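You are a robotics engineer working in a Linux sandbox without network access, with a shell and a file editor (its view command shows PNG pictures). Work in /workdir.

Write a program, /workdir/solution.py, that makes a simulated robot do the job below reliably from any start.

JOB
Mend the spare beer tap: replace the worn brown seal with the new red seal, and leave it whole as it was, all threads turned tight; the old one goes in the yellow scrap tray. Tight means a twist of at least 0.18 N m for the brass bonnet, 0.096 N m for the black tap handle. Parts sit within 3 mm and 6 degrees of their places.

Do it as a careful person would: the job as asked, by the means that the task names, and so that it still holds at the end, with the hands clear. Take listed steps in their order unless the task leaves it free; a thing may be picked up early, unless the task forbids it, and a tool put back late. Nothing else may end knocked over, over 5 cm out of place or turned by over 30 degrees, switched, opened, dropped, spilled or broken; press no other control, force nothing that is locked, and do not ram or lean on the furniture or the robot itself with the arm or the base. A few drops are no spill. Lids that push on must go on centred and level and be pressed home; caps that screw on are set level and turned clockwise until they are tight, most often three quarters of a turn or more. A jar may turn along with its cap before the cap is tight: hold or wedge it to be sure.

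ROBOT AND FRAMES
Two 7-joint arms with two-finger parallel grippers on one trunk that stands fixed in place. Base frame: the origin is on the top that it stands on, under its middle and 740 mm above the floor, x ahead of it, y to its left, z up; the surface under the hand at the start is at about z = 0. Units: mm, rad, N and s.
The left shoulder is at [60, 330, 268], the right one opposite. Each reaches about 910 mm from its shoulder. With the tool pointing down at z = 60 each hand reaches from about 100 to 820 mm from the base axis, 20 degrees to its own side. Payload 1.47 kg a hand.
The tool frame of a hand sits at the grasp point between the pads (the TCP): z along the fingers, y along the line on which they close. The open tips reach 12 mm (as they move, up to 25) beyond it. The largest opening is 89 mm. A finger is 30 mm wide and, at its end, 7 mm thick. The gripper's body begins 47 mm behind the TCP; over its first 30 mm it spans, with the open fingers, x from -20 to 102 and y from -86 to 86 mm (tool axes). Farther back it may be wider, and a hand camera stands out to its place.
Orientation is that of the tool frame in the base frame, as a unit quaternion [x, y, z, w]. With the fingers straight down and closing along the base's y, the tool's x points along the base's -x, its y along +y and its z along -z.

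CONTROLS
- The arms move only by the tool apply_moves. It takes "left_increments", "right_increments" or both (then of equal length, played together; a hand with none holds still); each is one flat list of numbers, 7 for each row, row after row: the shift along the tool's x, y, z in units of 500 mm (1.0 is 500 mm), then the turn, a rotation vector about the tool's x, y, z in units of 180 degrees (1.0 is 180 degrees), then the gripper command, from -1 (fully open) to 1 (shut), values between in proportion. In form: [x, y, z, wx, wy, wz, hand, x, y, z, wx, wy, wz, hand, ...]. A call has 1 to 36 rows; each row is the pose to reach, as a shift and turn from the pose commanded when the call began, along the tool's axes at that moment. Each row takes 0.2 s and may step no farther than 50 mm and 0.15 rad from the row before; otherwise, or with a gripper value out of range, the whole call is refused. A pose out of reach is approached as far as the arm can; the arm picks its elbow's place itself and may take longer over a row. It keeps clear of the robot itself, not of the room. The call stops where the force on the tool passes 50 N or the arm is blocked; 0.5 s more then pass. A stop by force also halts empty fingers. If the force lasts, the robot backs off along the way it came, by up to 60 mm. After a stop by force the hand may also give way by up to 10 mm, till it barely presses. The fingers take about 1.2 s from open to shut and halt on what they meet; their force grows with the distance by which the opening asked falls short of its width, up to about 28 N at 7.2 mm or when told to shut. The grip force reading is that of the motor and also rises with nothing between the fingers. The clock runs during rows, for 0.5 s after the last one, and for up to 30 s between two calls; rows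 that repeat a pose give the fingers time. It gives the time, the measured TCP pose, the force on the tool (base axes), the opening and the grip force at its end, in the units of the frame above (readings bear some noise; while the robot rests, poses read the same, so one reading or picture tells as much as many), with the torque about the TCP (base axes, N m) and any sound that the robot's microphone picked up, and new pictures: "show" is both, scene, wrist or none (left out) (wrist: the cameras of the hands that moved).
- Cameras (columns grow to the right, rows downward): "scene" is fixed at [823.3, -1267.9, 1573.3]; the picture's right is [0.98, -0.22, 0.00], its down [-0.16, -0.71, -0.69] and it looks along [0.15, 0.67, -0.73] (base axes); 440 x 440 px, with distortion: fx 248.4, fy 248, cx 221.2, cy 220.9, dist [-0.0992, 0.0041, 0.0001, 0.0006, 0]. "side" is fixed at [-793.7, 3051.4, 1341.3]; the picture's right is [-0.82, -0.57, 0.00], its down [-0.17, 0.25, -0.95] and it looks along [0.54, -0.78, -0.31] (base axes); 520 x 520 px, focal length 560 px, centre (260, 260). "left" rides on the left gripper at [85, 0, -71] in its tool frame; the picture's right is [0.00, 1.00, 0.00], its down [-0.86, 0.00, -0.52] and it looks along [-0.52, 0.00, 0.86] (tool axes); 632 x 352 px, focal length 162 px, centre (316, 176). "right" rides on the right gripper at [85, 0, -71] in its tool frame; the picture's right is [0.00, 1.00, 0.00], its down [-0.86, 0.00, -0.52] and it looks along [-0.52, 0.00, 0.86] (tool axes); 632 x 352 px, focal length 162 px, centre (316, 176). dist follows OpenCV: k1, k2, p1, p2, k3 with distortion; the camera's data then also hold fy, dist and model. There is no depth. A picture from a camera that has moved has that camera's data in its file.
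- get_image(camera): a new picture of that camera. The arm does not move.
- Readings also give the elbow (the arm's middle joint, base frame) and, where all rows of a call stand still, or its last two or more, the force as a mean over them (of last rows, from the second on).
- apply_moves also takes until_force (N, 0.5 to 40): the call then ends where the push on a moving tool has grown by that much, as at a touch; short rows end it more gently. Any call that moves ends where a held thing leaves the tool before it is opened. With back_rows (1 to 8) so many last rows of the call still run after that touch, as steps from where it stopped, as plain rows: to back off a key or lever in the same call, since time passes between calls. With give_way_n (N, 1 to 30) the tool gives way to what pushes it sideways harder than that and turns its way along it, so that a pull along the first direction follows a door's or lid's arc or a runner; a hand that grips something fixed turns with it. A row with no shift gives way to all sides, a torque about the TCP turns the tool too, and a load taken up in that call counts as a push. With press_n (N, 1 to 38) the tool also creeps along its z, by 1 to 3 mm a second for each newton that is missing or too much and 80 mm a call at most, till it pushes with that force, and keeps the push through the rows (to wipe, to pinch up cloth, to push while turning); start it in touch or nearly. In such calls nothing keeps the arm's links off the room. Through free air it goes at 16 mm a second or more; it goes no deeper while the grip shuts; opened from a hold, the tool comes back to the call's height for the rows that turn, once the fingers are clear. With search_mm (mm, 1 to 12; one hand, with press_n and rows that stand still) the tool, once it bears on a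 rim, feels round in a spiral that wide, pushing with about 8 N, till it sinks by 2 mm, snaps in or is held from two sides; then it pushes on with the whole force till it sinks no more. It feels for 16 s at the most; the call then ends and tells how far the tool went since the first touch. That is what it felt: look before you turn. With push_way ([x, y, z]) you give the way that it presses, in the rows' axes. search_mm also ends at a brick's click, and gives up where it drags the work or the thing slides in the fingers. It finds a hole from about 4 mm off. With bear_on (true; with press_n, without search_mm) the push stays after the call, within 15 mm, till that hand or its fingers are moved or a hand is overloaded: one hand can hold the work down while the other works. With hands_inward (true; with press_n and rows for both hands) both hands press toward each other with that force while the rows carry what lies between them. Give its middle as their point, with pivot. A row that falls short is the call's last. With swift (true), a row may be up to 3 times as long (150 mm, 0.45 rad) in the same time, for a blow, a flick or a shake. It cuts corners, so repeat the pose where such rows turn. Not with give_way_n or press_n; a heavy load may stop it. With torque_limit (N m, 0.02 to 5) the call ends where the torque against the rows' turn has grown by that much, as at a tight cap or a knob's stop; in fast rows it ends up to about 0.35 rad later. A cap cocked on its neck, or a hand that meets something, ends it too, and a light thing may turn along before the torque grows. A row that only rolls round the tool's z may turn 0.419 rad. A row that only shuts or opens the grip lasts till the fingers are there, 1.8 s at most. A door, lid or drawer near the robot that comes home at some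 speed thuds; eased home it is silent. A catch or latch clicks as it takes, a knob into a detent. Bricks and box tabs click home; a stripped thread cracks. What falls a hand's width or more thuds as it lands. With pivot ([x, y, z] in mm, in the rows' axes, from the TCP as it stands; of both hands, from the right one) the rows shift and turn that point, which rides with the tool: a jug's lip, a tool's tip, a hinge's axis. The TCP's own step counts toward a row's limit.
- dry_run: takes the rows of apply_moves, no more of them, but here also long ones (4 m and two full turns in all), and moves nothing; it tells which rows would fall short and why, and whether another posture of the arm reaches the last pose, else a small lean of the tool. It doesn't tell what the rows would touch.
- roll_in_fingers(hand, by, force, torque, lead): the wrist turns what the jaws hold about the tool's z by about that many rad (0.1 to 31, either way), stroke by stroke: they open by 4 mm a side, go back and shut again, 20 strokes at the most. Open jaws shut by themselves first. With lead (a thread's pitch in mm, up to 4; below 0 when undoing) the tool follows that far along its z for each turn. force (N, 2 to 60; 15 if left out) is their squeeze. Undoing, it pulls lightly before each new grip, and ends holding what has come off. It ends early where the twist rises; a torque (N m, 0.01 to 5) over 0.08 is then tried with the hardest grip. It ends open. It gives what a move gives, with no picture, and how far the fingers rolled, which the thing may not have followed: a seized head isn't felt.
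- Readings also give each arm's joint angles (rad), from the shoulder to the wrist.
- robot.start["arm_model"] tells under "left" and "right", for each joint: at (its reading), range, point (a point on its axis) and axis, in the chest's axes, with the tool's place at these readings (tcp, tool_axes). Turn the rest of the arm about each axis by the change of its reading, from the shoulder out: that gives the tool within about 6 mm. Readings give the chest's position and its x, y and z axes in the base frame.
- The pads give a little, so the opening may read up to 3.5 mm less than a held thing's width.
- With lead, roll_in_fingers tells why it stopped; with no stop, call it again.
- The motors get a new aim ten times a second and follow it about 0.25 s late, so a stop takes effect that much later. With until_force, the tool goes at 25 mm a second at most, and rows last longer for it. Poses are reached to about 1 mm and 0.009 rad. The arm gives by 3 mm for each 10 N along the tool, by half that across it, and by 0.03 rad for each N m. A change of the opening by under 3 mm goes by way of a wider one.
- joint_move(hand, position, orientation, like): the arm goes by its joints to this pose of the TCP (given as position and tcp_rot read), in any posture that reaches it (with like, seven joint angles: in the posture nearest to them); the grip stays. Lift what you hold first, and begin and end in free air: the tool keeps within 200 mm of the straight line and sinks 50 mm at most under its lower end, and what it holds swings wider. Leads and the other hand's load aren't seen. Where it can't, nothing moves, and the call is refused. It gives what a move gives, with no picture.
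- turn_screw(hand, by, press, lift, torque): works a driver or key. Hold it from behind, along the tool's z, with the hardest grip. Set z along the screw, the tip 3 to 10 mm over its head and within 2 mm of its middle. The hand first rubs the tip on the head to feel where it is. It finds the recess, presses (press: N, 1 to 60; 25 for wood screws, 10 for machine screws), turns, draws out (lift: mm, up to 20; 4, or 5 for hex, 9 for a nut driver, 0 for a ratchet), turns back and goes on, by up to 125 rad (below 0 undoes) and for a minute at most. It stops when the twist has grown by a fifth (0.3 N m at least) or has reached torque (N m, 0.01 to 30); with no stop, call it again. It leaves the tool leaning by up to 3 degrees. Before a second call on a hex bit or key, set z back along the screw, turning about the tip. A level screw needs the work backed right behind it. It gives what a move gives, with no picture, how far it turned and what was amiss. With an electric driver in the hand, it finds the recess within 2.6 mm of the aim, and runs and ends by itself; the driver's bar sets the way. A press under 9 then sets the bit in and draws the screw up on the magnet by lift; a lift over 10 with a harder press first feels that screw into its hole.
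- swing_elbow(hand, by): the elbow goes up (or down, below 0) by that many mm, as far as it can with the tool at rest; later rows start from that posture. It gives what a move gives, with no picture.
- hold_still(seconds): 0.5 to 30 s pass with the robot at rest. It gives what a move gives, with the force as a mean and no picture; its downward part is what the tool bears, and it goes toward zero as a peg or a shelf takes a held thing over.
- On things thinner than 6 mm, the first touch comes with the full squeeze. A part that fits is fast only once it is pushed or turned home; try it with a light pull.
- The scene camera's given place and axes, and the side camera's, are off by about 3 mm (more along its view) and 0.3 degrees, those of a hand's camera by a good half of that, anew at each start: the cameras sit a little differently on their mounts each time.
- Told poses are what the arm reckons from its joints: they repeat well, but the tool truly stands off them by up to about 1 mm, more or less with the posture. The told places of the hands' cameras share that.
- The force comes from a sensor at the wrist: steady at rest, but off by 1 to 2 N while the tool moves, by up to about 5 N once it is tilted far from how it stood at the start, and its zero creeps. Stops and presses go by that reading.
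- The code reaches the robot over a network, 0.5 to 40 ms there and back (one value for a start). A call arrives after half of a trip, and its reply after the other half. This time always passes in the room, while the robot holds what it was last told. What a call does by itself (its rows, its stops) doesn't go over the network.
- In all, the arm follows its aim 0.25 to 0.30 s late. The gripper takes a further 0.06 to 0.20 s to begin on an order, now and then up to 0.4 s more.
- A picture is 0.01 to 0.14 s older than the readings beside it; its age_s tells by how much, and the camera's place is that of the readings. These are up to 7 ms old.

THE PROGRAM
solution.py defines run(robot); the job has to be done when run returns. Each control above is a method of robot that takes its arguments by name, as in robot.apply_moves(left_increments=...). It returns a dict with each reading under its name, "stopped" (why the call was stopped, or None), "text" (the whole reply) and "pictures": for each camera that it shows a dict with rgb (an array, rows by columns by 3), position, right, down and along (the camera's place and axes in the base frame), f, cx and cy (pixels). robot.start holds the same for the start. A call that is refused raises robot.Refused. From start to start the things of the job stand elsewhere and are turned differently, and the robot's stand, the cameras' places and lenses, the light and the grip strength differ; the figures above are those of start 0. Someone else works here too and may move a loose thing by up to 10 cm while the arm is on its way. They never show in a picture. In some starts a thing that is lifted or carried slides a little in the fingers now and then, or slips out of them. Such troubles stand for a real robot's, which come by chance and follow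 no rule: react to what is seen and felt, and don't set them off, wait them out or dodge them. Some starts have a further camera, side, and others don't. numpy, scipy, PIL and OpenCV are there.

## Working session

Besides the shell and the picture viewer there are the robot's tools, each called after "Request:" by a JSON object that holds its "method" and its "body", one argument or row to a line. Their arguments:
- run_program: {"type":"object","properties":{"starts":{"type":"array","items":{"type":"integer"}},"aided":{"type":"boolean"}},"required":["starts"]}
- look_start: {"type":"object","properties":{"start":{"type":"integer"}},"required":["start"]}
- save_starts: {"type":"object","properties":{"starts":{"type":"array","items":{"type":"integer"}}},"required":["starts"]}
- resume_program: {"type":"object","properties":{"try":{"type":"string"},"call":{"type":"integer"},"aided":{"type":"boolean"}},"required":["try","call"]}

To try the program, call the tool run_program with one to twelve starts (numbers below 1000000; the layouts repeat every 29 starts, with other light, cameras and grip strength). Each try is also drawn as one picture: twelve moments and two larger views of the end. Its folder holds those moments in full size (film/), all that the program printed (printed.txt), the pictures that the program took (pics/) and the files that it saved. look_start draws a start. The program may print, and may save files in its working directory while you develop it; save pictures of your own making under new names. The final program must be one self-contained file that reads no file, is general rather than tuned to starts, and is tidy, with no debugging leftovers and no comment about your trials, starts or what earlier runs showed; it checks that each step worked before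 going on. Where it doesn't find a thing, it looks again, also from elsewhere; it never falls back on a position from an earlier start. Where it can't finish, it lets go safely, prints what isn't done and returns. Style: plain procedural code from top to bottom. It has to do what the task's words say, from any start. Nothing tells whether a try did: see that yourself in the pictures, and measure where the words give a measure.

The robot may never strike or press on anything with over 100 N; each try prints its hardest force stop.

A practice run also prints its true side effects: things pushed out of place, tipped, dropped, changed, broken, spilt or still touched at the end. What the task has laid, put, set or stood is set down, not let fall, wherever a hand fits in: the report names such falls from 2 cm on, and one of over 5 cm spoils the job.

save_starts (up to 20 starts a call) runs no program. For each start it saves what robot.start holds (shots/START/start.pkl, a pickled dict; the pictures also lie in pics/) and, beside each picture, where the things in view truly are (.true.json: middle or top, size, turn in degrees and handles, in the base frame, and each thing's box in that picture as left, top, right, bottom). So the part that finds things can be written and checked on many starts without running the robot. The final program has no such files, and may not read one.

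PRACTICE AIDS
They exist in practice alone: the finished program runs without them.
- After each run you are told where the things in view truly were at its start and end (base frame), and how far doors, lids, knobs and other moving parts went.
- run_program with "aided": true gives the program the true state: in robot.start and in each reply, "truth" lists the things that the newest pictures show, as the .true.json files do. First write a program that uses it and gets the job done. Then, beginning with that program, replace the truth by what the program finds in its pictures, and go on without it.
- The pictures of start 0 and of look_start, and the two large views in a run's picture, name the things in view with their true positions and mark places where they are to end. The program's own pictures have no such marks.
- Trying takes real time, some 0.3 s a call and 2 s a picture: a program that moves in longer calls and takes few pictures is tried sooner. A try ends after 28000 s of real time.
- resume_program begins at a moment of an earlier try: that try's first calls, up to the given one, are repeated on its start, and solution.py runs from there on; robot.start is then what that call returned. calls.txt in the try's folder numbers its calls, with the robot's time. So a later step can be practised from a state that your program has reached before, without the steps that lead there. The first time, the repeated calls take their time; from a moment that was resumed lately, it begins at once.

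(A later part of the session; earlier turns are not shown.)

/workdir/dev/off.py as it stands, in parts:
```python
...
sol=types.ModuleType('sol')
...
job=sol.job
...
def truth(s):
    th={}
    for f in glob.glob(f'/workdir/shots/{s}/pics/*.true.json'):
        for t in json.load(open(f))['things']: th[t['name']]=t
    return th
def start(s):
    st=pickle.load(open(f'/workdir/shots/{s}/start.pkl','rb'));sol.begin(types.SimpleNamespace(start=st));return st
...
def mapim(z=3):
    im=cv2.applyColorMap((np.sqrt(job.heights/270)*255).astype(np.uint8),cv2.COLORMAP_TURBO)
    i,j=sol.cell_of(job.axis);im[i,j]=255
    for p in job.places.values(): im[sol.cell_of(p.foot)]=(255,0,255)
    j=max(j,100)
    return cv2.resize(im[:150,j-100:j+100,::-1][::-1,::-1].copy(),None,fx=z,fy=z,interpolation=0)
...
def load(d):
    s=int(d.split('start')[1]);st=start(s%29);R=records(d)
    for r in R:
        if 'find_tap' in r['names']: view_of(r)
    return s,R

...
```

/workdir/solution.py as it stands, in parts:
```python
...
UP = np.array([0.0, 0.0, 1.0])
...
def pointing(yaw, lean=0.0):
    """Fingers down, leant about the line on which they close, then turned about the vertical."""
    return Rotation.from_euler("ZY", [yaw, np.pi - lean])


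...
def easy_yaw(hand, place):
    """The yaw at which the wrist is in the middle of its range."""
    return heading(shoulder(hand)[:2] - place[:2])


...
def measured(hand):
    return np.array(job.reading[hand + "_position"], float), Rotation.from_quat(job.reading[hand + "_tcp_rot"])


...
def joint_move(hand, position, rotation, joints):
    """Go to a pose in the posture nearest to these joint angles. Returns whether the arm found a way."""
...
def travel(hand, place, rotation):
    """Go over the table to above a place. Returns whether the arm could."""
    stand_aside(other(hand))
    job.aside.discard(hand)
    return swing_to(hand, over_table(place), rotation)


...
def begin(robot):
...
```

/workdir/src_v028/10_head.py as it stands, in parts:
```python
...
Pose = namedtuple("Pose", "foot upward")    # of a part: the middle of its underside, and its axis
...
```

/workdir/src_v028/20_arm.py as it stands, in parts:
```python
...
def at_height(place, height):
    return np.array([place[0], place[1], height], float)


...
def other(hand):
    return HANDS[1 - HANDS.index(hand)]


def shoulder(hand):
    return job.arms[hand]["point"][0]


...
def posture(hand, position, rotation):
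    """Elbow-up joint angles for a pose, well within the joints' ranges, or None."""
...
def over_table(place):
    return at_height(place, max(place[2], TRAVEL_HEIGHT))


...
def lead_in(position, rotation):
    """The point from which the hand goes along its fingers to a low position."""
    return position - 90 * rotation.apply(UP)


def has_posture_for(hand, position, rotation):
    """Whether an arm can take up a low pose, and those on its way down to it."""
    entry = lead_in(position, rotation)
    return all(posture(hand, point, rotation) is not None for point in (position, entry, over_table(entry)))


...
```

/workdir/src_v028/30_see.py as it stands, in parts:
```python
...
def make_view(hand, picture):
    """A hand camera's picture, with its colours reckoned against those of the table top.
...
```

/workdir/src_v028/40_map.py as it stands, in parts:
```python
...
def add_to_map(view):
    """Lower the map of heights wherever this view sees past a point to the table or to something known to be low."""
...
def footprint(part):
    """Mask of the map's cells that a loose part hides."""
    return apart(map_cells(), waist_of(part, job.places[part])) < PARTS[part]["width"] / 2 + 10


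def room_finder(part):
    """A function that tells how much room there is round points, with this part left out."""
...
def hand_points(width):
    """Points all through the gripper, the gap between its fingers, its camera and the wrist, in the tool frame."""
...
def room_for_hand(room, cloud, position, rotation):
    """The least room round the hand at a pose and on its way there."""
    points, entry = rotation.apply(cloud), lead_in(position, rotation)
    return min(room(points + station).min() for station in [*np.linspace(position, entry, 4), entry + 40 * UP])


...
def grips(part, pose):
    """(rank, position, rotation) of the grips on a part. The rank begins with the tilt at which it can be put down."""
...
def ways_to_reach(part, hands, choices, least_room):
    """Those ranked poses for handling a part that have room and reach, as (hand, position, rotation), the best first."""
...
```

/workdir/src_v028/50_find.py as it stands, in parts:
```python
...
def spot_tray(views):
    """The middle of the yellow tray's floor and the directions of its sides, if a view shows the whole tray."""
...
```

```bash
cd /workdir; cat dev/off.py dev/trace.py dev/mont.py dev/ed.py; cat dev/res66.py; sed -n 190,204p runs/028_start120/calls.txt; echo; awk '{print $4}' runs/028_start128/calls.txt | sort | uniq -c;  sed -n 205,275p runs/028_start128/calls.txt | tr '\n' ';'
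```

```text
import sys,glob,pickle,json,time,types
import numpy as np,cv2
sys.path.insert(0,'/workdir/dev')
from mont import mont
sol=types.ModuleType('sol')
exec(compile(''.join(open(f).read() for f in sorted(glob.glob('/workdir/src/*.py'))),'sol','exec'),sol.__dict__)
job=sol.job
np.set_printoptions(suppress=True,precision=2,linewidth=200)
def truth(s):
    th={}
    for f in glob.glob(f'/workdir/shots/{s}/pics/*.true.json'):
        for t in json.load(open(f))['things']: th[t['name']]=t
    return th
def start(s):
    st=pickle.load(open(f'/workdir/shots/{s}/start.pkl','rb'));sol.begin(types.SimpleNamespace(start=st));return st
def records(d):
    out=[]
    with open(d+'/views.pkl','rb') as f:
        while True:
            try: r=pickle.load(f)
            except Exception: break
            out.append(r)
    return out
def view_of(r):
    job.reading=r['reading'];p=dict(r['pic']);p['rgb']=cv2.imdecode(p['rgb'],1);return sol.make_view(r['hand'],p)
def rundir(s,pat='01[23]'): return sorted(glob.glob(f'/workdir/runs/{pat}_start{s}'))[-1]
def mapped(s,pat='01[23]'):
    st=start(s%29);R=records(rundir(s,pat));V=[sol.make_view(h,st['pictures'][h]) for h in sol.HANDS]
    V+=[view_of(r) for r in R if 'find_tap' in r['names']]
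    job.axis=np.array(truth(s%29)['brass bonnet']['centre'][:2]);job.to_column=np.array([1.,0]);job.hand=R[-1]['hand']
    for v in V: sol.add_to_map(v)
    return R,V
def mapim(z=3):
    im=cv2.applyColorMap((np.sqrt(job.heights/270)*255).astype(np.uint8),cv2.COLORMAP_TURBO)
    i,j=sol.cell_of(job.axis);im[i,j]=255
    for p in job.places.values(): im[sol.cell_of(p.foot)]=(255,0,255)
    j=max(j,100)
    return cv2.resize(im[:150,j-100:j+100,::-1][::-1,::-1].copy(),None,fx=z,fy=z,interpolation=0)
def draw(v,part,foot,up=None,size=(90,120),z=6):
    up=sol.UP if up is None else up
    c=np.rint(sol.project(v,foot+up*sol.PARTS[part]['height']/2)).astype(int);o=c-np.array(size)//2
    im=cv2.getRectSubPix(v.rgb,size,(float(o[0]+(size[0]-1)/2),float(o[1]+(size[1]-1)/2)));im=cv2.resize(im,None,fx=z,fy=z,interpolation=cv2.INTER_CUBIC)
    for cu in sol.visible_edges(part,sol.Pose(foot,up),v.position):
        P=sol.project(v,cu)[::2];fr=sol.marked(v.free,P)
        for p,f in zip((P-o+.5)*z-.5,fr): cv2.circle(im,tuple(np.rint(p).astype(int).tolist()),1 if z>4 else 0,(0,255,0) if f else (0,120,255),-1)
    return im
def allruns(pat='01[234]_*'): return sorted(glob.glob('/workdir/runs/'+pat),key=lambda d:(d.split('_')[0],int(d.split('start')[1])))
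def load(d):
    s=int(d.split('start')[1]);st=start(s%29);R=records(d)
    for r in R:
        if 'find_tap' in r['names']: view_of(r)
    return s,R

def surveyed(d):
    s=int(d.split('start')[1]);st=start(s%29);R=records(d)
    V=[sol.make_view(h,st['pictures'][h]) for h in sol.HANDS] if s<29 else []
    V+=[view_of(r) for r in R if 'find_tap' in r['names']];V=V[::-1]
    job.axis=np.array(truth(s%29)['brass bonnet']['centre'][:2]);job.to_column=np.array([1.,0]);job.hand=R[-1]['hand']
    for v in V: sol.add_to_map(v)
    job.tray=sol.spot_tray(V)
    return s,R,V


# ======== development wrapper ========
import sys as _sys, pickle as _pk, time as _time
_NAMES={'new red seal':'new seal','worn brown seal':'worn seal','white lever washer':'washer','brass bonnet':'bonnet','black tap handle':'handle','scrap tray':'tray'}
_D={'n':0,'truth':{},'pics':[]}
def _where():
    f=_sys._getframe(2);names=[];part=None
    while f and f.f_code.co_name!='run':
        names.append(f.f_code.co_name)
        if part is None and isinstance(f.f_locals.get('part'),str):part=f.f_locals['part']
        f=f.f_back
    if part is None and job.load: part=job.load.part
    return [n for n in names[::-1] if n not in('move','carry','persist','check_outcome','rise','move_to_height','<listcomp>','<lambda>','<genexpr>')],part
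class _Spy:
    def __init__(s,r): s._r=r;s.start=r.start;s.Refused=r.Refused;s.log=open('trace.txt','w')
    def __getattr__(s,name):
        fn=getattr(s._r,name)
        def w(**k):
            names,part=_where();tag=f"{part}:{'/'.join(names[-3:])}"
            try: r=fn(**k)
            except s.Refused as e:
                print('  REFUSED',name,tag,str(e)[:200],file=s.log,flush=True);raise
            _D['n']+=1
            if _D['n']>1150: raise SystemError('call cap')
            h=k.get('hand') or k.get('camera') or ('left' if 'left_increments' in k else 'right' if 'right_increments' in k else _D.get('h','right'));_D['h']=h
            if name=='get_image':
                T={_NAMES[t['name']]:t for t in r.get('truth') or [] if t['name'] in _NAMES};_D['truth'].update(T)
                p=dict(r['pictures'][h]);p['rgb']=cv2.imencode('.png',p['rgb'])[1]
                _pk.dump(dict(n=_D['n'],names=names,part=part,hand=h,pic=p,truth=T,reading={a:b for a,b in job.reading.items() if a not in('pictures','truth','arm_model')},held=job.load and job.load.part,axis=getattr(job,'axis',None),places={k:v.foot for k,v in job.places.items()},ups={k:v.upward for k,v in job.places.items()},tray=getattr(job,'tray',None) and vars(job.tray),shift=job.camera_shifts.get(h)),s.__dict__.setdefault('pf',None) or s.__dict__.__setitem__('pf',open('views.pkl','wb')) or s.pf);s.pf.flush()
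                t=T.get(part);extra=''
                if t:
                    P,R=measured(h);extra=f"true {t['centre']} yaw {t['yaw']} tilt {t['tilt']} in tool {np.round(R.inv().apply(np.array(t['centre'])-P),1)}"
                print(_D['n'],'PIC',h[0],tag,extra,file=s.log,flush=True)
            elif name=='dry_run': print(_D['n'],'DRY',tag,r['text'][:150].replace('\n',' | '),file=s.log,flush=True)
            else:
                e=(Rotation.from_quat(r[h+'_tcp_rot'])*Rotation.from_quat([0,1,0,0]).inv()).as_euler('xyz',degrees=True)
                ex=[x for x in r['text'].split('\n') if not x.startswith(('time','left_','right_','chest','head pan','left joints','right joints','stop'))]
                st=(r['stopped'] or '');st='TOUCH' if 'as much as was asked' in st else 'TORQUE' if 'torque grew' in st else st
                print(_D['n'],r['time'],h[0],tag,r[h+'_position'],f"e {e[1]:.1f} {e[2]:.1f}",'F',r[h+'_wrist_force'],'Mz',r[h+'_moment'][2],'op',r[h+'_opening'],r[h+'_finger_force'],st,ex or '',file=s.log,flush=True)
            return r
        return w
_run=run
def run(robot):
    np.set_printoptions(suppress=True,precision=2)
    spy=_Spy(robot);_D['spy']=spy
    import builtins
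    def _p(*a,**k):
        builtins.print(*a,**k)
        if 'file' not in k: builtins.print('#####',*a,file=spy.log,flush=True)
    globals()['print']=_p
    t=_time.process_time()
    _sp=spot_part
    def _spot(views,part,wary=True):
        P=_sp(views,part,wary);t=_D['truth'].get(part)
        print('   SPOT',part,None if P is None else (P.foot+P.upward*PARTS[part]['height']/2,P.upward),'true',t and (t['centre'],t['tilt']),file=spy.log,flush=True);return P
    globals()['spot_part']=_spot
    _run(spy)
    print('shifts',job.camera_shifts,'axis',job.axis,file=spy.log)
    print('cpu',round(_time.process_time()-t),file=spy.log,flush=True)
import sys
from PIL import Image
def mont(files,cols,out,scale=1,crop=None):
    ims=[Image.open(f).convert('RGB') if isinstance(f,str) else Image.fromarray(f) for f in files]
    if crop: ims=[i.crop(crop) for i in ims]
    ims=[i.resize((int(i.width*scale),int(i.height*scale)),Image.LANCZOS) for i in ims]
    w=max(i.width for i in ims);h=max(i.height for i in ims)
    M=Image.new('RGB',(w*cols,h*((len(ims)+cols-1)//cols)))
    for k,i in enumerate(ims): M.paste(i,((k%cols)*w,(k//cols)*h))
    M.save(out)
if __name__=='__main__':
    out=sys.argv[1];cols=int(sys.argv[2]);scale=float(sys.argv[3]);crop=None if sys.argv[4]=='-' else tuple(map(int,sys.argv[4].split(',')))
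    mont(sys.argv[5:],cols,out,scale,crop)
def sub(f,a,b,n=1):
    f='/workdir/src/'+f;s=open(f).read(); assert s.count(a)>=1,(f,a); open(f,'w').write(s.replace(a,b) if n==0 else s.replace(a,b,n))
def cut(f,a,b,new):
    f='/workdir/src/'+f;s=open(f).read(); i=s.index(a); j=s.index(b,i) if b else len(s); open(f,'w').write(s[:i]+new+s[j:])

def run(robot):
    begin(robot)
    job.grips['right']=1.0
    job.load=SimpleNamespace(hand='right',part='new seal',width=opening('right'))
    job.aside.add('left')
    job.aims['right']=(job.aims['right'][0],job.aims['right'][1])
    move('right',job.aims['right'][0]+[-10,25,0])
    for i in range(8):
        try: withdraw('right');print('up',measured('right')[0]);break
        except Setback as s: print(s,measured('right')[0])
    print(travel('right',np.array([250.,0,0]),pointing(easy_yaw('right',np.array([250.,0,0])))),measured('right')[0])
190 344.8 s apply_moves
191 346.6 s apply_moves
192 347.6 s apply_moves
193 349.4 s joint_move
194 349.5 s dry_run
195 351.8 s apply_moves
196 353.8 s apply_moves
197 355.7 s apply_moves
198 355.8 s get_image
199 358.6 s apply_moves
200 358.6 s get_image
201 360.0 s apply_moves
202 361.7 s apply_moves
203 365.9 s joint_move
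204 366.0 s get_image

    317 apply_moves
      6 dry_run
    540 get_image
      1 hold_still
   1294 joint_move
205 369.3 s get_image;206 370.5 s apply_moves;207 372.2 s apply_moves;208 374.1 s apply_moves;209 375.7 s joint_move;210 378.1 s joint_move;211 379.9 s joint_move;212 382.4 s joint_move;213 383.5 s joint_move;214 384.6 s joint_move;215 386.1 s apply_moves;216 387.0 s joint_move;217 387.9 s joint_move;218 388.6 s apply_moves;219 389.6 s joint_move;220 390.5 s joint_move;221 391.2 s apply_moves;222 392.1 s joint_move;223 393.1 s joint_move;224 393.9 s apply_moves;225 394.8 s joint_move;226 395.7 s joint_move;227 396.4 s apply_moves;228 397.4 s joint_move;229 398.3 s joint_move;230 399.0 s apply_moves;231 399.9 s joint_move;232 400.8 s joint_move;233 401.6 s apply_moves;234 402.5 s joint_move;235 403.4 s joint_move;236 404.2 s apply_moves;237 405.1 s joint_move;238 406.0 s joint_move;239 406.8 s apply_moves;240 407.6 s joint_move;241 408.6 s joint_move;242 409.3 s apply_moves;243 411.7 s joint_move;244 414.1 s joint_move;245 414.8 s apply_moves;246 416.8 s joint_move;247 418.8 s joint_move;248 420.6 s joint_move;249 423.0 s joint_move;250 425.6 s joint_move;251 428.4 s joint_move;252 430.4 s joint_move;253 430.4 s get_image;254 432.8 s joint_move;255 432.8 s get_image;256 435.4 s joint_move;257 435.4 s get_image;258 437.9 s joint_move;259 437.9 s get_image;260 439.8 s apply_moves;261 442.6 s joint_move;262 445.4 s joint_move;263 447.2 s joint_move;264 449.1 s joint_move;265 450.9 s joint_move;266 452.1 s joint_move;267 453.7 s apply_moves;268 454.5 s joint_move;269 455.4 s joint_move;270 456.2 s apply_moves;271 457.1 s joint_move;272 458.0 s joint_move;273 458.8 s apply_moves;274 459.7 s joint_move;275 460.7 s joint_move;
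```

```bash
cd /workdir; P=runs/028_start120/pics; Q=runs/028_start128/pics; ls $Q | grep png | sort -n | sed -n 28,40p | tr '\n' ' '; python3 dev/mont.py view/m120.png 2 1 - $P/199_*.png $P/201_*.png $P/205_*.png $P/207_*.png $P/209_*.png $P/211_*.png; sed -n 192,205p runs/028_start128/calls.txt
```

```text
228_right.png 238_right.png 240_right.png 315_right.png 317_right.png 319_right.png 321_right.png 393_right.png 396_right.png 398_right.png 400_right.png 472_right.png 474_right.png 192 353.7 s apply_moves
193 355.5 s apply_moves
194 355.5 s get_image
195 356.8 s apply_moves
196 358.5 s apply_moves
197 360.0 s apply_moves
198 362.0 s joint_move
199 362.0 s dry_run
200 363.5 s apply_moves
201 365.7 s apply_moves
202 367.7 s apply_moves
203 367.7 s get_image
204 369.3 s apply_moves
205 369.3 s get_imageTraceback (most recent call last):
  File "/workdir/dev/mont.py", line 13, in <module>
    mont(sys.argv[5:],cols,out,scale,crop)
    ~~~~^^^^^^^^^^^^^^^^^^^^^^^^^^^^^^^^^^
  File "/workdir/dev/mont.py", line 4, in mont
    ims=[Image.open(f).convert('RGB') if isinstance(f,str) else Image.fromarray(f) for f in files]
         ~~~~~~~~~~^^^
    fp = builtins.open(filename, "rb")
FileNotFoundError: [Errno 2] No such file or directory: 'runs/028_start120/pics/199_*.png'
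```

View /workdir/view/m120.png

```text
The path /workdir/view/m120.png does not exist. Please provide a valid path.
```

```bash
cd /workdir; P=runs/028_start120/pics; Q=runs/028_start128/pics; A=$(ls $P | grep png | sort -n | sed -n 29,34p | sed "s#^#$P/#"); B=$(ls $Q | grep png | sort -n | sed -n 29,30p | sed "s#^#$Q/#"); echo $A $B; python3 dev/mont.py view/m120.png 2 1 - $A $B
```

```text
runs/028_start120/pics/234_right.png runs/028_start120/pics/236_right.png runs/028_start120/pics/241_right.png runs/028_start120/pics/243_right.png runs/028_start120/pics/245_right.png runs/028_start120/pics/247_right.png runs/028_start128/pics/238_right.png runs/028_start128/pics/240_right.png
```

View /workdir/view/m120.png

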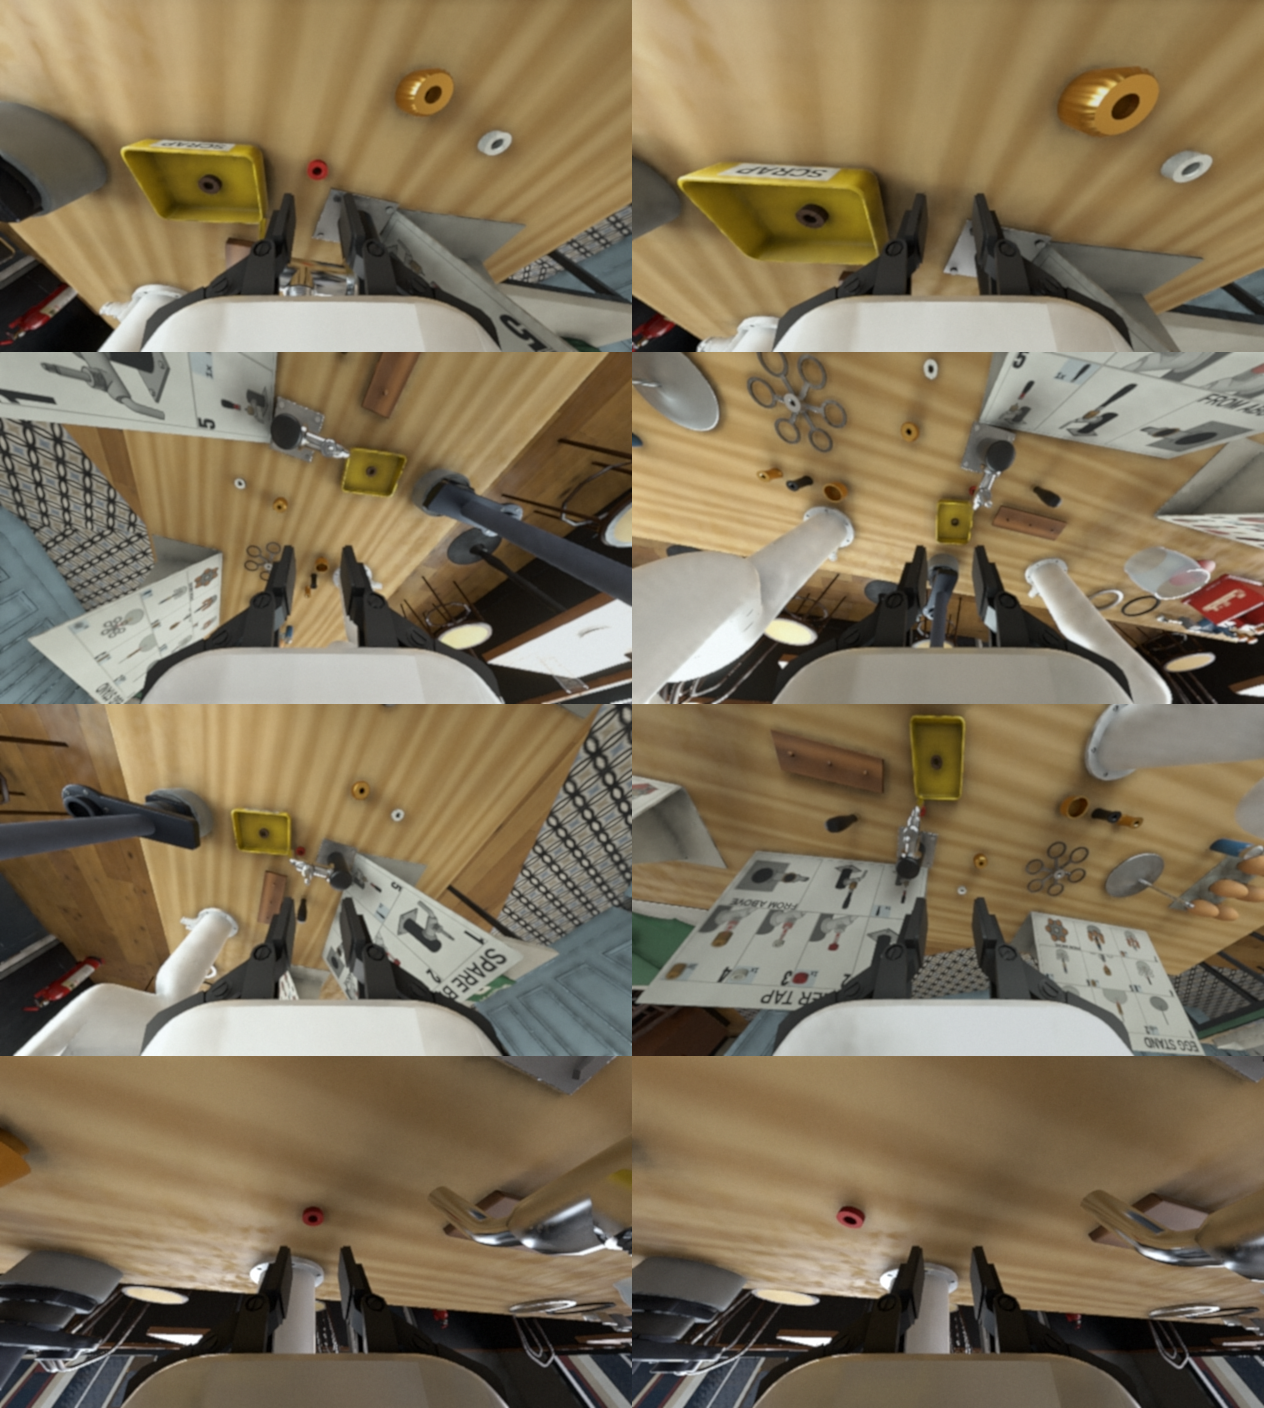

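```bash
cd /workdir; cat runs/028_start128/pics/240_right.json; echo; cat >> dev/off.py <<'E'

from scipy.spatial.transform import Rotation
def file_view(f,op=88.7):
    j=json.load(open(f[:-4]+'.json'));h='left' if 'left' in f else 'right'
    A=np.array([j['right'],j['down'],j['along']],float);T=np.array([[0,1,0],[-.857,0,-.515],[-.515,0,.857]])
    R=Rotation.from_matrix(A.T@T);P=np.array(j['position'])-R.apply([85,0,-71])
    job.reading=dict(job.reading);job.reading.update({h+'_position':P,h+'_tcp_rot':R.as_quat(),h+'_opening':op})
    j['rgb']=cv2.imread(f)[...,::-1].copy();return sol.make_view(h,j)
def files_of(d): return sorted([f for f in glob.glob(d+'/pics/*.png') if 'left' in f or 'right' in f],key=lambda f:int(f.split('/')[-1].split('_')[0]))
def surveyed_files(d,n=6):
    s=int(d.split('start')[1]);st=start(s%29);V=[file_view(f) for f in files_of(d)[:n]][::-1]
    job.axis=np.array(truth(s%29)['brass bonnet']['centre'][:2]);job.to_column=np.array([1.,0])
    for v in V: sol.add_to_map(v)
    job.tray=sol.spot_tray(V)
    return s,V
E
cat > dev/t39.py <<'E'
from off import *
for d,old,new,others,hand in [('028_start120',(278,55),(257,-12),{'washer':(440,130),'bonnet':(340,150),'handle':(300,-150)},'right'),('028_start128',(214,-336),(196,-247),{'washer':(350,-690),'bonnet':(570,-311),'handle':(350,-550)},'right')]:
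    s,V=surveyed_files('/workdir/runs/'+d);job.hand=hand;job.on_tap=set()
    job.places['new seal']=sol.Pose(sol.at_height(old,0),sol.UP);job.heights[sol.footprint('new seal')]=0
    job.places['new seal']=sol.Pose(sol.at_height(new,0),sol.UP)
    for k,v in others.items(): job.places[k]=sol.Pose(sol.at_height(v,0),sol.UP)
    print(d,job.tray,sol.shoulder('left'),sol.shoulder('right'))
    cv2.imwrite(f'/workdir/view/map{s}.png',mapim()[...,::-1])
    part='new seal';room=sol.room_finder(part);cloud=sol.hand_points(35)
    L=[]
    for rank,p,r in sol.grips(part,job.places[part]):
        e=r.as_euler('ZYX');f=r.apply(sol.UP)
        L.append((sol.room_for_hand(room,cloud,p,r),rank,f,r.apply([1,0,0]),[h for h in sol.HANDS if sol.has_posture_for(h,p,r)]))
    for l in sorted(L,key=lambda l:-l[0])[:10]: print(l)
    print('ways')
    for h,p,r in list(sol.ways_to_reach(part,[hand,sol.other(hand)],sol.grips(part,job.places[part]),sol.SCANT_ROOM))[:20]:
        print(h,p,r.apply(sol.UP),r.apply([1,0,0]),round(sol.room_for_hand(room,cloud,p,r)),sol.posture(h,sol.over_table(sol.lead_in(p,r)),r))
E
cd dev; python3 t39.py
```

```text
{"position": [328.1, -304.3, 109.4], "right": [0.2604, -0.9655, -0.0003], "down": [-0.6041, -0.1632, 0.78], "along": [-0.7532, -0.203, -0.6258], "f": 162.2, "cx": 316.0, "cy": 176.0, "age_s": 0.02}
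028_start120 namespace(middle=array([165.43,   7.89,   4.  ]), axes=array([[ 0.98,  0.2 ],
       [-0.2 ,  0.98]])) [ 60. 330.   0.] [  60. -330.    0.]
(np.float64(-4.922083063393344), (0.0, 0.97), array([ 0.71, -0.41, -0.57]), array([ 0.49, -0.28,  0.82]), ['right'])
(np.float64(-4.93145943698465), (0.0, 0.82), array([ 0.63, -0.37, -0.68]), array([ 0.59, -0.34,  0.73]), ['right'])
(np.float64(-5.036251753307455), (0.0, 0.97), array([ 0.58, -0.58, -0.57]), array([ 0.4 , -0.4 ,  0.82]), ['right'])
(np.float64(-5.154912184834689), (0.0, 0.75), array([ 0.59, -0.34, -0.73]), array([-0.63,  0.37, -0.68]), ['right', 'left'])
(np.float64(-5.464966699251349), (0.0, 0.82), array([ 0.52, -0.52, -0.68]), array([ 0.48, -0.48,  0.73]), ['right'])
(np.float64(-5.518280710191121), (0.0, 0.6), array([ 0.55, -0.15, -0.83]), array([-0.8 ,  0.21, -0.56]), ['right', 'left'])
(np.float64(-5.556673643518031), (0.0, 0.75), array([ 0.66,  0.18, -0.73]), array([-0.71, -0.19, -0.68]), ['right', 'left'])
(np.float64(-5.655053847915082), (0.0, 0.75), array([ 0.48, -0.48, -0.73]), array([-0.52,  0.52, -0.68]), ['right', 'left'])
(np.float64(-5.736386544322482), (0.0, 0.75), array([ 0.59,  0.34, -0.73]), array([-0.63, -0.37, -0.68]), ['right', 'left'])
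(np.float64(-6.0), (0.0, 0.6), array([ 0.56,  0.  , -0.83]), array([-0.83,  0.  , -0.56]), ['right', 'left'])
ways
028_start128 namespace(middle=array([ 411.08, -229.89,    4.  ]), axes=array([[ 1.  ,  0.07],
       [-0.07,  1.  ]])) [ 60. 330.   0.] [  60. -330.    0.]
(np.float64(62.49806198638839), (0.0, 0.6), array([-0.4 , -0.4 , -0.83]), array([-0.58, -0.58,  0.56]), ['left'])
(np.float64(62.14738311066692), (0.0, 0.82), array([-0.73,  0.  , -0.68]), array([-0.68,  0.  ,  0.73]), [])
(np.float64(60.22539674441618), (0.0, 0.0), array([-0., -0., -1.]), array([ 0.71,  0.71, -0.  ]), ['left'])
(np.float64(58.92618484691127), (0.0, 0.0), array([-0., -0., -1.]), array([ 0.87,  0.5 , -0.  ]), ['left'])
(np.float64(55.271284253105414), (0.0, 0.6), array([-0.49, -0.28, -0.83]), array([-0.71, -0.41,  0.56]), ['left'])
(np.float64(54.568542494923804), (0.0, 0.6), array([-0.28, -0.49, -0.83]), array([-0.41, -0.71,  0.56]), ['left'])
(np.float64(54.0), (0.0, 0.82), array([-0.71, -0.19, -0.68]), array([-0.66, -0.18,  0.73]), ['left'])
(np.float64(51.81449618829484), (0.0, 0.0), array([-0., -0., -1.]), array([ 0.5 ,  0.87, -0.  ]), ['left'])
(np.float64(51.665631459994955), (0.0, 0.6), array([-0.55, -0.15, -0.83]), array([-0.8 , -0.21,  0.56]), ['left'])
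(np.float64(49.22499389946279), (0.0, 0.0), array([-0., -0., -1.]), array([ 0.97,  0.26, -0.  ]), ['left'])
ways
left [ 196.  -247.    26.6] [-0.  0. -1.] [ 0.26 -0.97 -0.  ] 27 [1.34 0.41 0.   1.32 0.   1.41 0.03]
left [ 196.  -247.    26.6] [ 0.  0. -1.] [-0. -1. -0.] 30 [ 1.34  0.41  0.    1.32  0.    1.41 -0.23]
left [ 196.  -247.    26.6] [-0.  0. -1.] [ 0.5  -0.87 -0.  ] 32 [1.34 0.41 0.   1.32 0.   1.41 0.29]
left [ 196.  -247.    26.6] [-0.  0. -1.] [ 0.71 -0.71 -0.  ] 29 [1.34 0.41 0.   1.32 0.   1.41 0.55]
left [ 196.  -247.    26.6] [-0.  0. -1.] [ 0.87 -0.5  -0.  ] 30 [1.34 0.41 0.   1.32 0.   1.41 0.82]
left [ 196.  -247.    26.6] [-0.  0. -1.] [ 0.97 -0.26 -0.  ] 30 [1.34 0.41 0.   1.32 0.   1.41 1.08]
left [ 196.  -247.    26.6] [-0.  0. -1.] [ 1. -0. -0.] 41 [1.34 0.41 0.   1.32 0.   1.41 1.34]
left [ 196.  -247.    26.6] [-0. -0. -1.] [ 0.97  0.26 -0.  ] 49 [1.34 0.41 0.   1.32 0.   1.41 1.6 ]
left [ 196.  -247.    26.6] [-0. -0. -1.] [ 0.87  0.5  -0.  ] 59 [1.34 0.41 0.   1.32 0.   1.41 1.86]
left [ 196.  -247.    26.6] [-0. -0. -1.] [ 0.71  0.71 -0.  ] 60 [1.34 0.41 0.   1.32 0.   1.41 2.13]
left [ 196.  -247.    26.6] [ 0. -0. -1.] [-0.87  0.5  -0.  ] 30 [ 1.34  0.41  0.    1.32  0.    1.41 -2.33]
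left [ 196.  -247.    26.6] [-0. -0. -1.] [ 0.5   0.87 -0.  ] 52 [1.34 0.41 0.   1.32 0.   1.41 2.39]
left [ 196.  -247.    26.6] [ 0. -0. -1.] [-0.71  0.71 -0.  ] 29 [ 1.34  0.41  0.    1.32  0.    1.41 -2.59]
left [ 196.  -247.    26.6] [-0. -0. -1.] [ 0.26  0.97 -0.  ] 43 [1.34 0.41 0.   1.32 0.   1.41 2.65]
left [ 196.  -247.    26.6] [ 0. -0. -1.] [-0.97  0.26 -0.  ] 24 [ 1.34  0.41  0.    1.32  0.    1.41 -2.06]
left [ 196.  -247.    26.6] [ 0.  0. -1.] [-0.26 -0.97 -0.  ] 7 [ 1.34  0.41  0.    1.32  0.    1.41 -0.49]
left [ 196.  -247.    26.6] [ 0.  0. -1.] [-1.  0. -0.] 7 [ 1.34  0.41  0.    1.32  0.    1.41 -1.8 ]
right [ 194.1  -248.1    30.23] [-0.3  -0.17 -0.94] [ 0.81  0.47 -0.34] 43 [ 0.54 -0.7   0.    2.43  0.01  1.76  0.02]
right [ 193.88 -247.57   30.23] [-0.33 -0.09 -0.94] [ 0.91  0.24 -0.34] 43 [ 0.43 -0.71  0.    2.44  0.06  1.76  0.17]
right [ 194.45 -248.55   30.23] [-0.24 -0.24 -0.94] [ 0.66  0.66 -0.34] 23 [ 0.65 -0.71  0.    2.44 -0.05  1.76 -0.14]
```

```bash
cd /workdir; nproc; cat > dev/res128.py <<'E'

def run(robot):
    begin(robot)
    np.set_printoptions(suppress=True,precision=2)
    print(measured('left')[0],measured('right')[0],robot.start['right_elbow'],robot.start['left_elbow'])
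    for p in ([196.,-247,290],[196.,-247,400],[220.,-247,290],[240.,-247,290],[260.,-247,290],[280.,-247,290]):
        p=np.array(p);r=pointing(easy_yaw('left',p))
        try:
            job.reading=robot.joint_move(hand='left',position=p.tolist(),orientation=r.as_quat().tolist(),like=posture('left',p,r).tolist());print(p,'ok');break
        except robot.Refused as e: print(p,str(e)[:300])
    job.aims['left']=measured('left')
    start,rotation=job.aims['left']
    for q in ([196.,-247,290],[196,-247,30],[220,-247,30],[240,-247,30],[160,-100,30],[130,-50,30],[130,0,30],[130,50,30]):
        rows=[np.r_[rotation.inv().apply(np.array(q) - start) / 500, 0, 0, 0, job.grips['left']]]
        print(q,robot.dry_run(left_increments=np.ravel(rows).tolist())['text'][:250])
E
cat src/*.py dev/res128.py > solution.py
```

```text
2
```

Request:
{"method": "resume_program", "body": {
  "try": "028_start128",
  "call": 214
}}

```text
start 128: the program crashed; ended at 385 s after 1 calls; force stops 0; side effects: none; picture: runs/029_start128/film.png
truly, at the start (base frame, mm): new red seal middle [214.0, -336.0, 4.0], turned -26.0 degrees; brass bonnet middle [330.0, -410.0, 114.0], turned -90.0 degrees; black tap handle middle [330.0, -410.0, 186.0], turned -90.0 degrees; scrap tray top [408.0, -230.0, 4.0], turned -175.0 degrees; long black stem middle [230.0, -30.0, 23.0], turned -90.0 degrees; short brass stem middle [230.0, 35.0, 17.0], turned -90.0 degrees; brass salt holder middle [230.0, -105.0, 18.0], turned -90.0 degrees; egg carrier middle [380.0, -40.0, 9.0], turned -90.0 degrees
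truly, at the end (base frame, mm): new red seal middle [196.0, -247.0, 4.0], turned -14.0 degrees; white lever washer middle [350.0, -690.0, 4.0], turned -167.0 degrees; brass bonnet middle [570.0, -311.0, 14.0], turned 175.0 degrees; black tap handle middle [350.0, -550.0, 48.0], turned 162.0 degrees; scrap tray top [408.0, -230.0, 4.0], turned -175.0 degrees; long black stem middle [230.0, -30.0, 23.0], turned -90.0 degrees; brass salt holder middle [230.0, -105.0, 18.0], turned -90.0 degrees; short brass stem middle [230.0, 35.0, 17.0], turned -90.0 degrees; egg carrier middle [380.0, -40.0, 9.0], turned -90.0 degrees; peg board middle [260.0, -585.0, 10.0], turned -90.0 degrees; clear globe middle [230.0, -1010.0, 46.0], turned -90.0 degrees; egg stand foot middle [350.0, 170.0, 65.0], turned -90.0 degrees
[277.1 -40.3 399.8] [ 161.1 -749.9  399.7] [63.0, -344.1, 565.0] [64.9, 318.9, 564.9]
[ 196. -247.  290.] it found no way there; nothing moved
Traceback (most recent call last):
  File "solution.py", line 1505, in run
    job.reading=robot.joint_move(hand='left',position=p.tolist(),orientation=r.as_quat().tolist(),like=posture('left',p,r).tolist());print(p,'ok');break
                                                                                                       ^^^^^^^^^^^^^^^^^^^^^^^^^^
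AttributeError: 'NoneType' object has no attribute 'tolist'
```

```bash
cd /workdir; cat > dev/res128.py <<'E'

def dry(hand,*poses):
    start,rotation=job.aims[hand]
    rows=[np.r_[rotation.inv().apply(np.array(q) - start) / 500, (rotation.inv()*r).as_rotvec()/np.pi, job.grips[hand]] for q,r in poses]
    try: return job.robot.dry_run(**{hand+'_increments':np.ravel(rows).tolist()})['text'][:200].replace('\n','|')
    except job.robot.Refused as e: return 'REF '+str(e)[:100]
def run(robot):
    begin(robot)
    np.set_printoptions(suppress=True,precision=2)
    for q in ([196.,-247,290],[196,-247,30],[220,-247,290],[240,-247,290],[260,-247,290],[160,-100,290],[160,-100,30],[130,-50,290],[130,0,290],[130,0,30]):
        q=np.array(q,float);print(q,dry('left',(q,pointing(easy_yaw('left',q)))))
    job.aside.add('right')
    q=np.array([196.,-247,30]);r=pointing(easy_yaw('right',q))
    print(travel('right',np.array([300.,-200,0]),r))
    for d in (200,180,160,140,120):
        q=shoulder('right')+d*np.array([.853,.521,0])
        print(d,posture('right',q+27*UP,r),posture('right',q+117*UP,r),posture('right',q+290*UP,r),dry('right',(q+290*UP,r),(q+117*UP,r),(q+27*UP,r)))
    print(job.arms['right']['range'])
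E
cat src/*.py dev/res128.py > solution.py
```

```text
(no output)
```

Request:
{"method": "resume_program", "body": {
  "try": "028_start128",
  "call": 214
}}

```text
start 128: the program ran to its end; ended at 394 s after 19 calls; force stops 0; side effects: none; picture: runs/030_start128/film.png
truly, at the start (base frame, mm): new red seal middle [214.0, -336.0, 4.0], turned -26.0 degrees; brass bonnet middle [330.0, -410.0, 114.0], turned -90.0 degrees; black tap handle middle [330.0, -410.0, 186.0], turned -90.0 degrees; scrap tray top [408.0, -230.0, 4.0], turned -175.0 degrees; long black stem middle [230.0, -30.0, 23.0], turned -90.0 degrees; short brass stem middle [230.0, 35.0, 17.0], turned -90.0 degrees; brass salt holder middle [230.0, -105.0, 18.0], turned -90.0 degrees; egg carrier middle [380.0, -40.0, 9.0], turned -90.0 degrees
truly, at the end (base frame, mm): new red seal middle [196.0, -247.0, 4.0], turned -14.0 degrees; white lever washer middle [350.0, -690.0, 4.0], turned -167.0 degrees; brass bonnet middle [570.0, -311.0, 14.0], turned 175.0 degrees; black tap handle middle [350.0, -550.0, 48.0], turned 162.0 degrees; worn brown seal middle [412.0, -230.0, 8.0], turned -2.0 degrees; scrap tray top [408.0, -230.0, 4.0], turned -175.0 degrees; brass salt holder middle [230.0, -105.0, 18.0], turned -90.0 degrees; yellow scrap tray middle [408.0, -230.0, 13.0], turned -175.0 degrees; long black stem middle [230.0, -30.0, 23.0], turned -90.0 degrees; egg carrier middle [380.0, -40.0, 9.0], turned -90.0 degrees; short brass stem middle [230.0, 35.0, 17.0], turned -90.0 degrees
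[ 196. -247.  290.] left hand would fall short: row 1 (row 1: the arm would meet the other arm; short by 43.0 mm and 0.052 rad; no clear posture reaches the last pose from here)
[ 196. -247.   30.] left hand would fall short: row 1 (row 1: the arm would meet the other arm; short by 25.0 mm and 0.017 rad; no clear posture reaches the last pose from here; it does with the tool turned by [-0.14, -0
[ 220. -247.  290.] left hand would fall short: row 1 (row 1: the arm would meet the other arm; short by 23.0 mm and 0.035 rad; no clear posture reaches the last pose from here; it does with the tool turned by [-0.506, -
[ 240. -247.  290.] left hand would fall short: row 1 (row 1: the arm would meet the other arm; short by 6.0 mm and 0.0 rad; no clear posture reaches the last pose from here; it does with the tool turned by [-0.244, -0.0
[ 260. -247.  290.] every row is in reach
[ 160. -100.  290.] every row is in reach
[ 160. -100.   30.] every row is in reach
[130. -50. 290.] every row is in reach
[130.   0. 290.] every row is in reach
[130.   0.  30.] every row is in reach
True
200 None None [ 0.55 -1.01  0.    2.61  0.    1.55  0.  ] every row is in reach
180 None None [ 0.55 -1.09  0.    2.63  0.    1.6   0.  ] every row is in reach
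160 None None [ 0.55 -1.18  0.    2.66  0.    1.66  0.  ] right hand would fall short: row 3 (row 3: joint 2, 4 at its end (1 is at the shoulder); short by 40.0 mm and 0.0 rad; another posture of the arm reaches the last pose)
140 None None [ 0.55 -1.26  0.    2.68  0.    1.72  0.  ] right hand would fall short: row 3 (row 3: joint 2, 4 at its end (1 is at the shoulder); short by 72.0 mm and 0.0 rad; another posture of the arm reaches the last pose)
120 None None [ 0.55 -1.34  0.    2.69  0.    1.79  0.  ] right hand would fall short: row 2, 3 (row 2: the arm would meet the robot's body; short by 95.0 mm and 0.0 rad; no clear posture reaches the last pose from here; it does with the tool turned by [-0.1
[[-3.05  3.05]
 [-2.02  2.06]
 [-3.05  3.05]
 [-0.05  3.16]
 [-3.05  3.05]
 [-1.66  3.11]
 [-3.05  3.05]]
```

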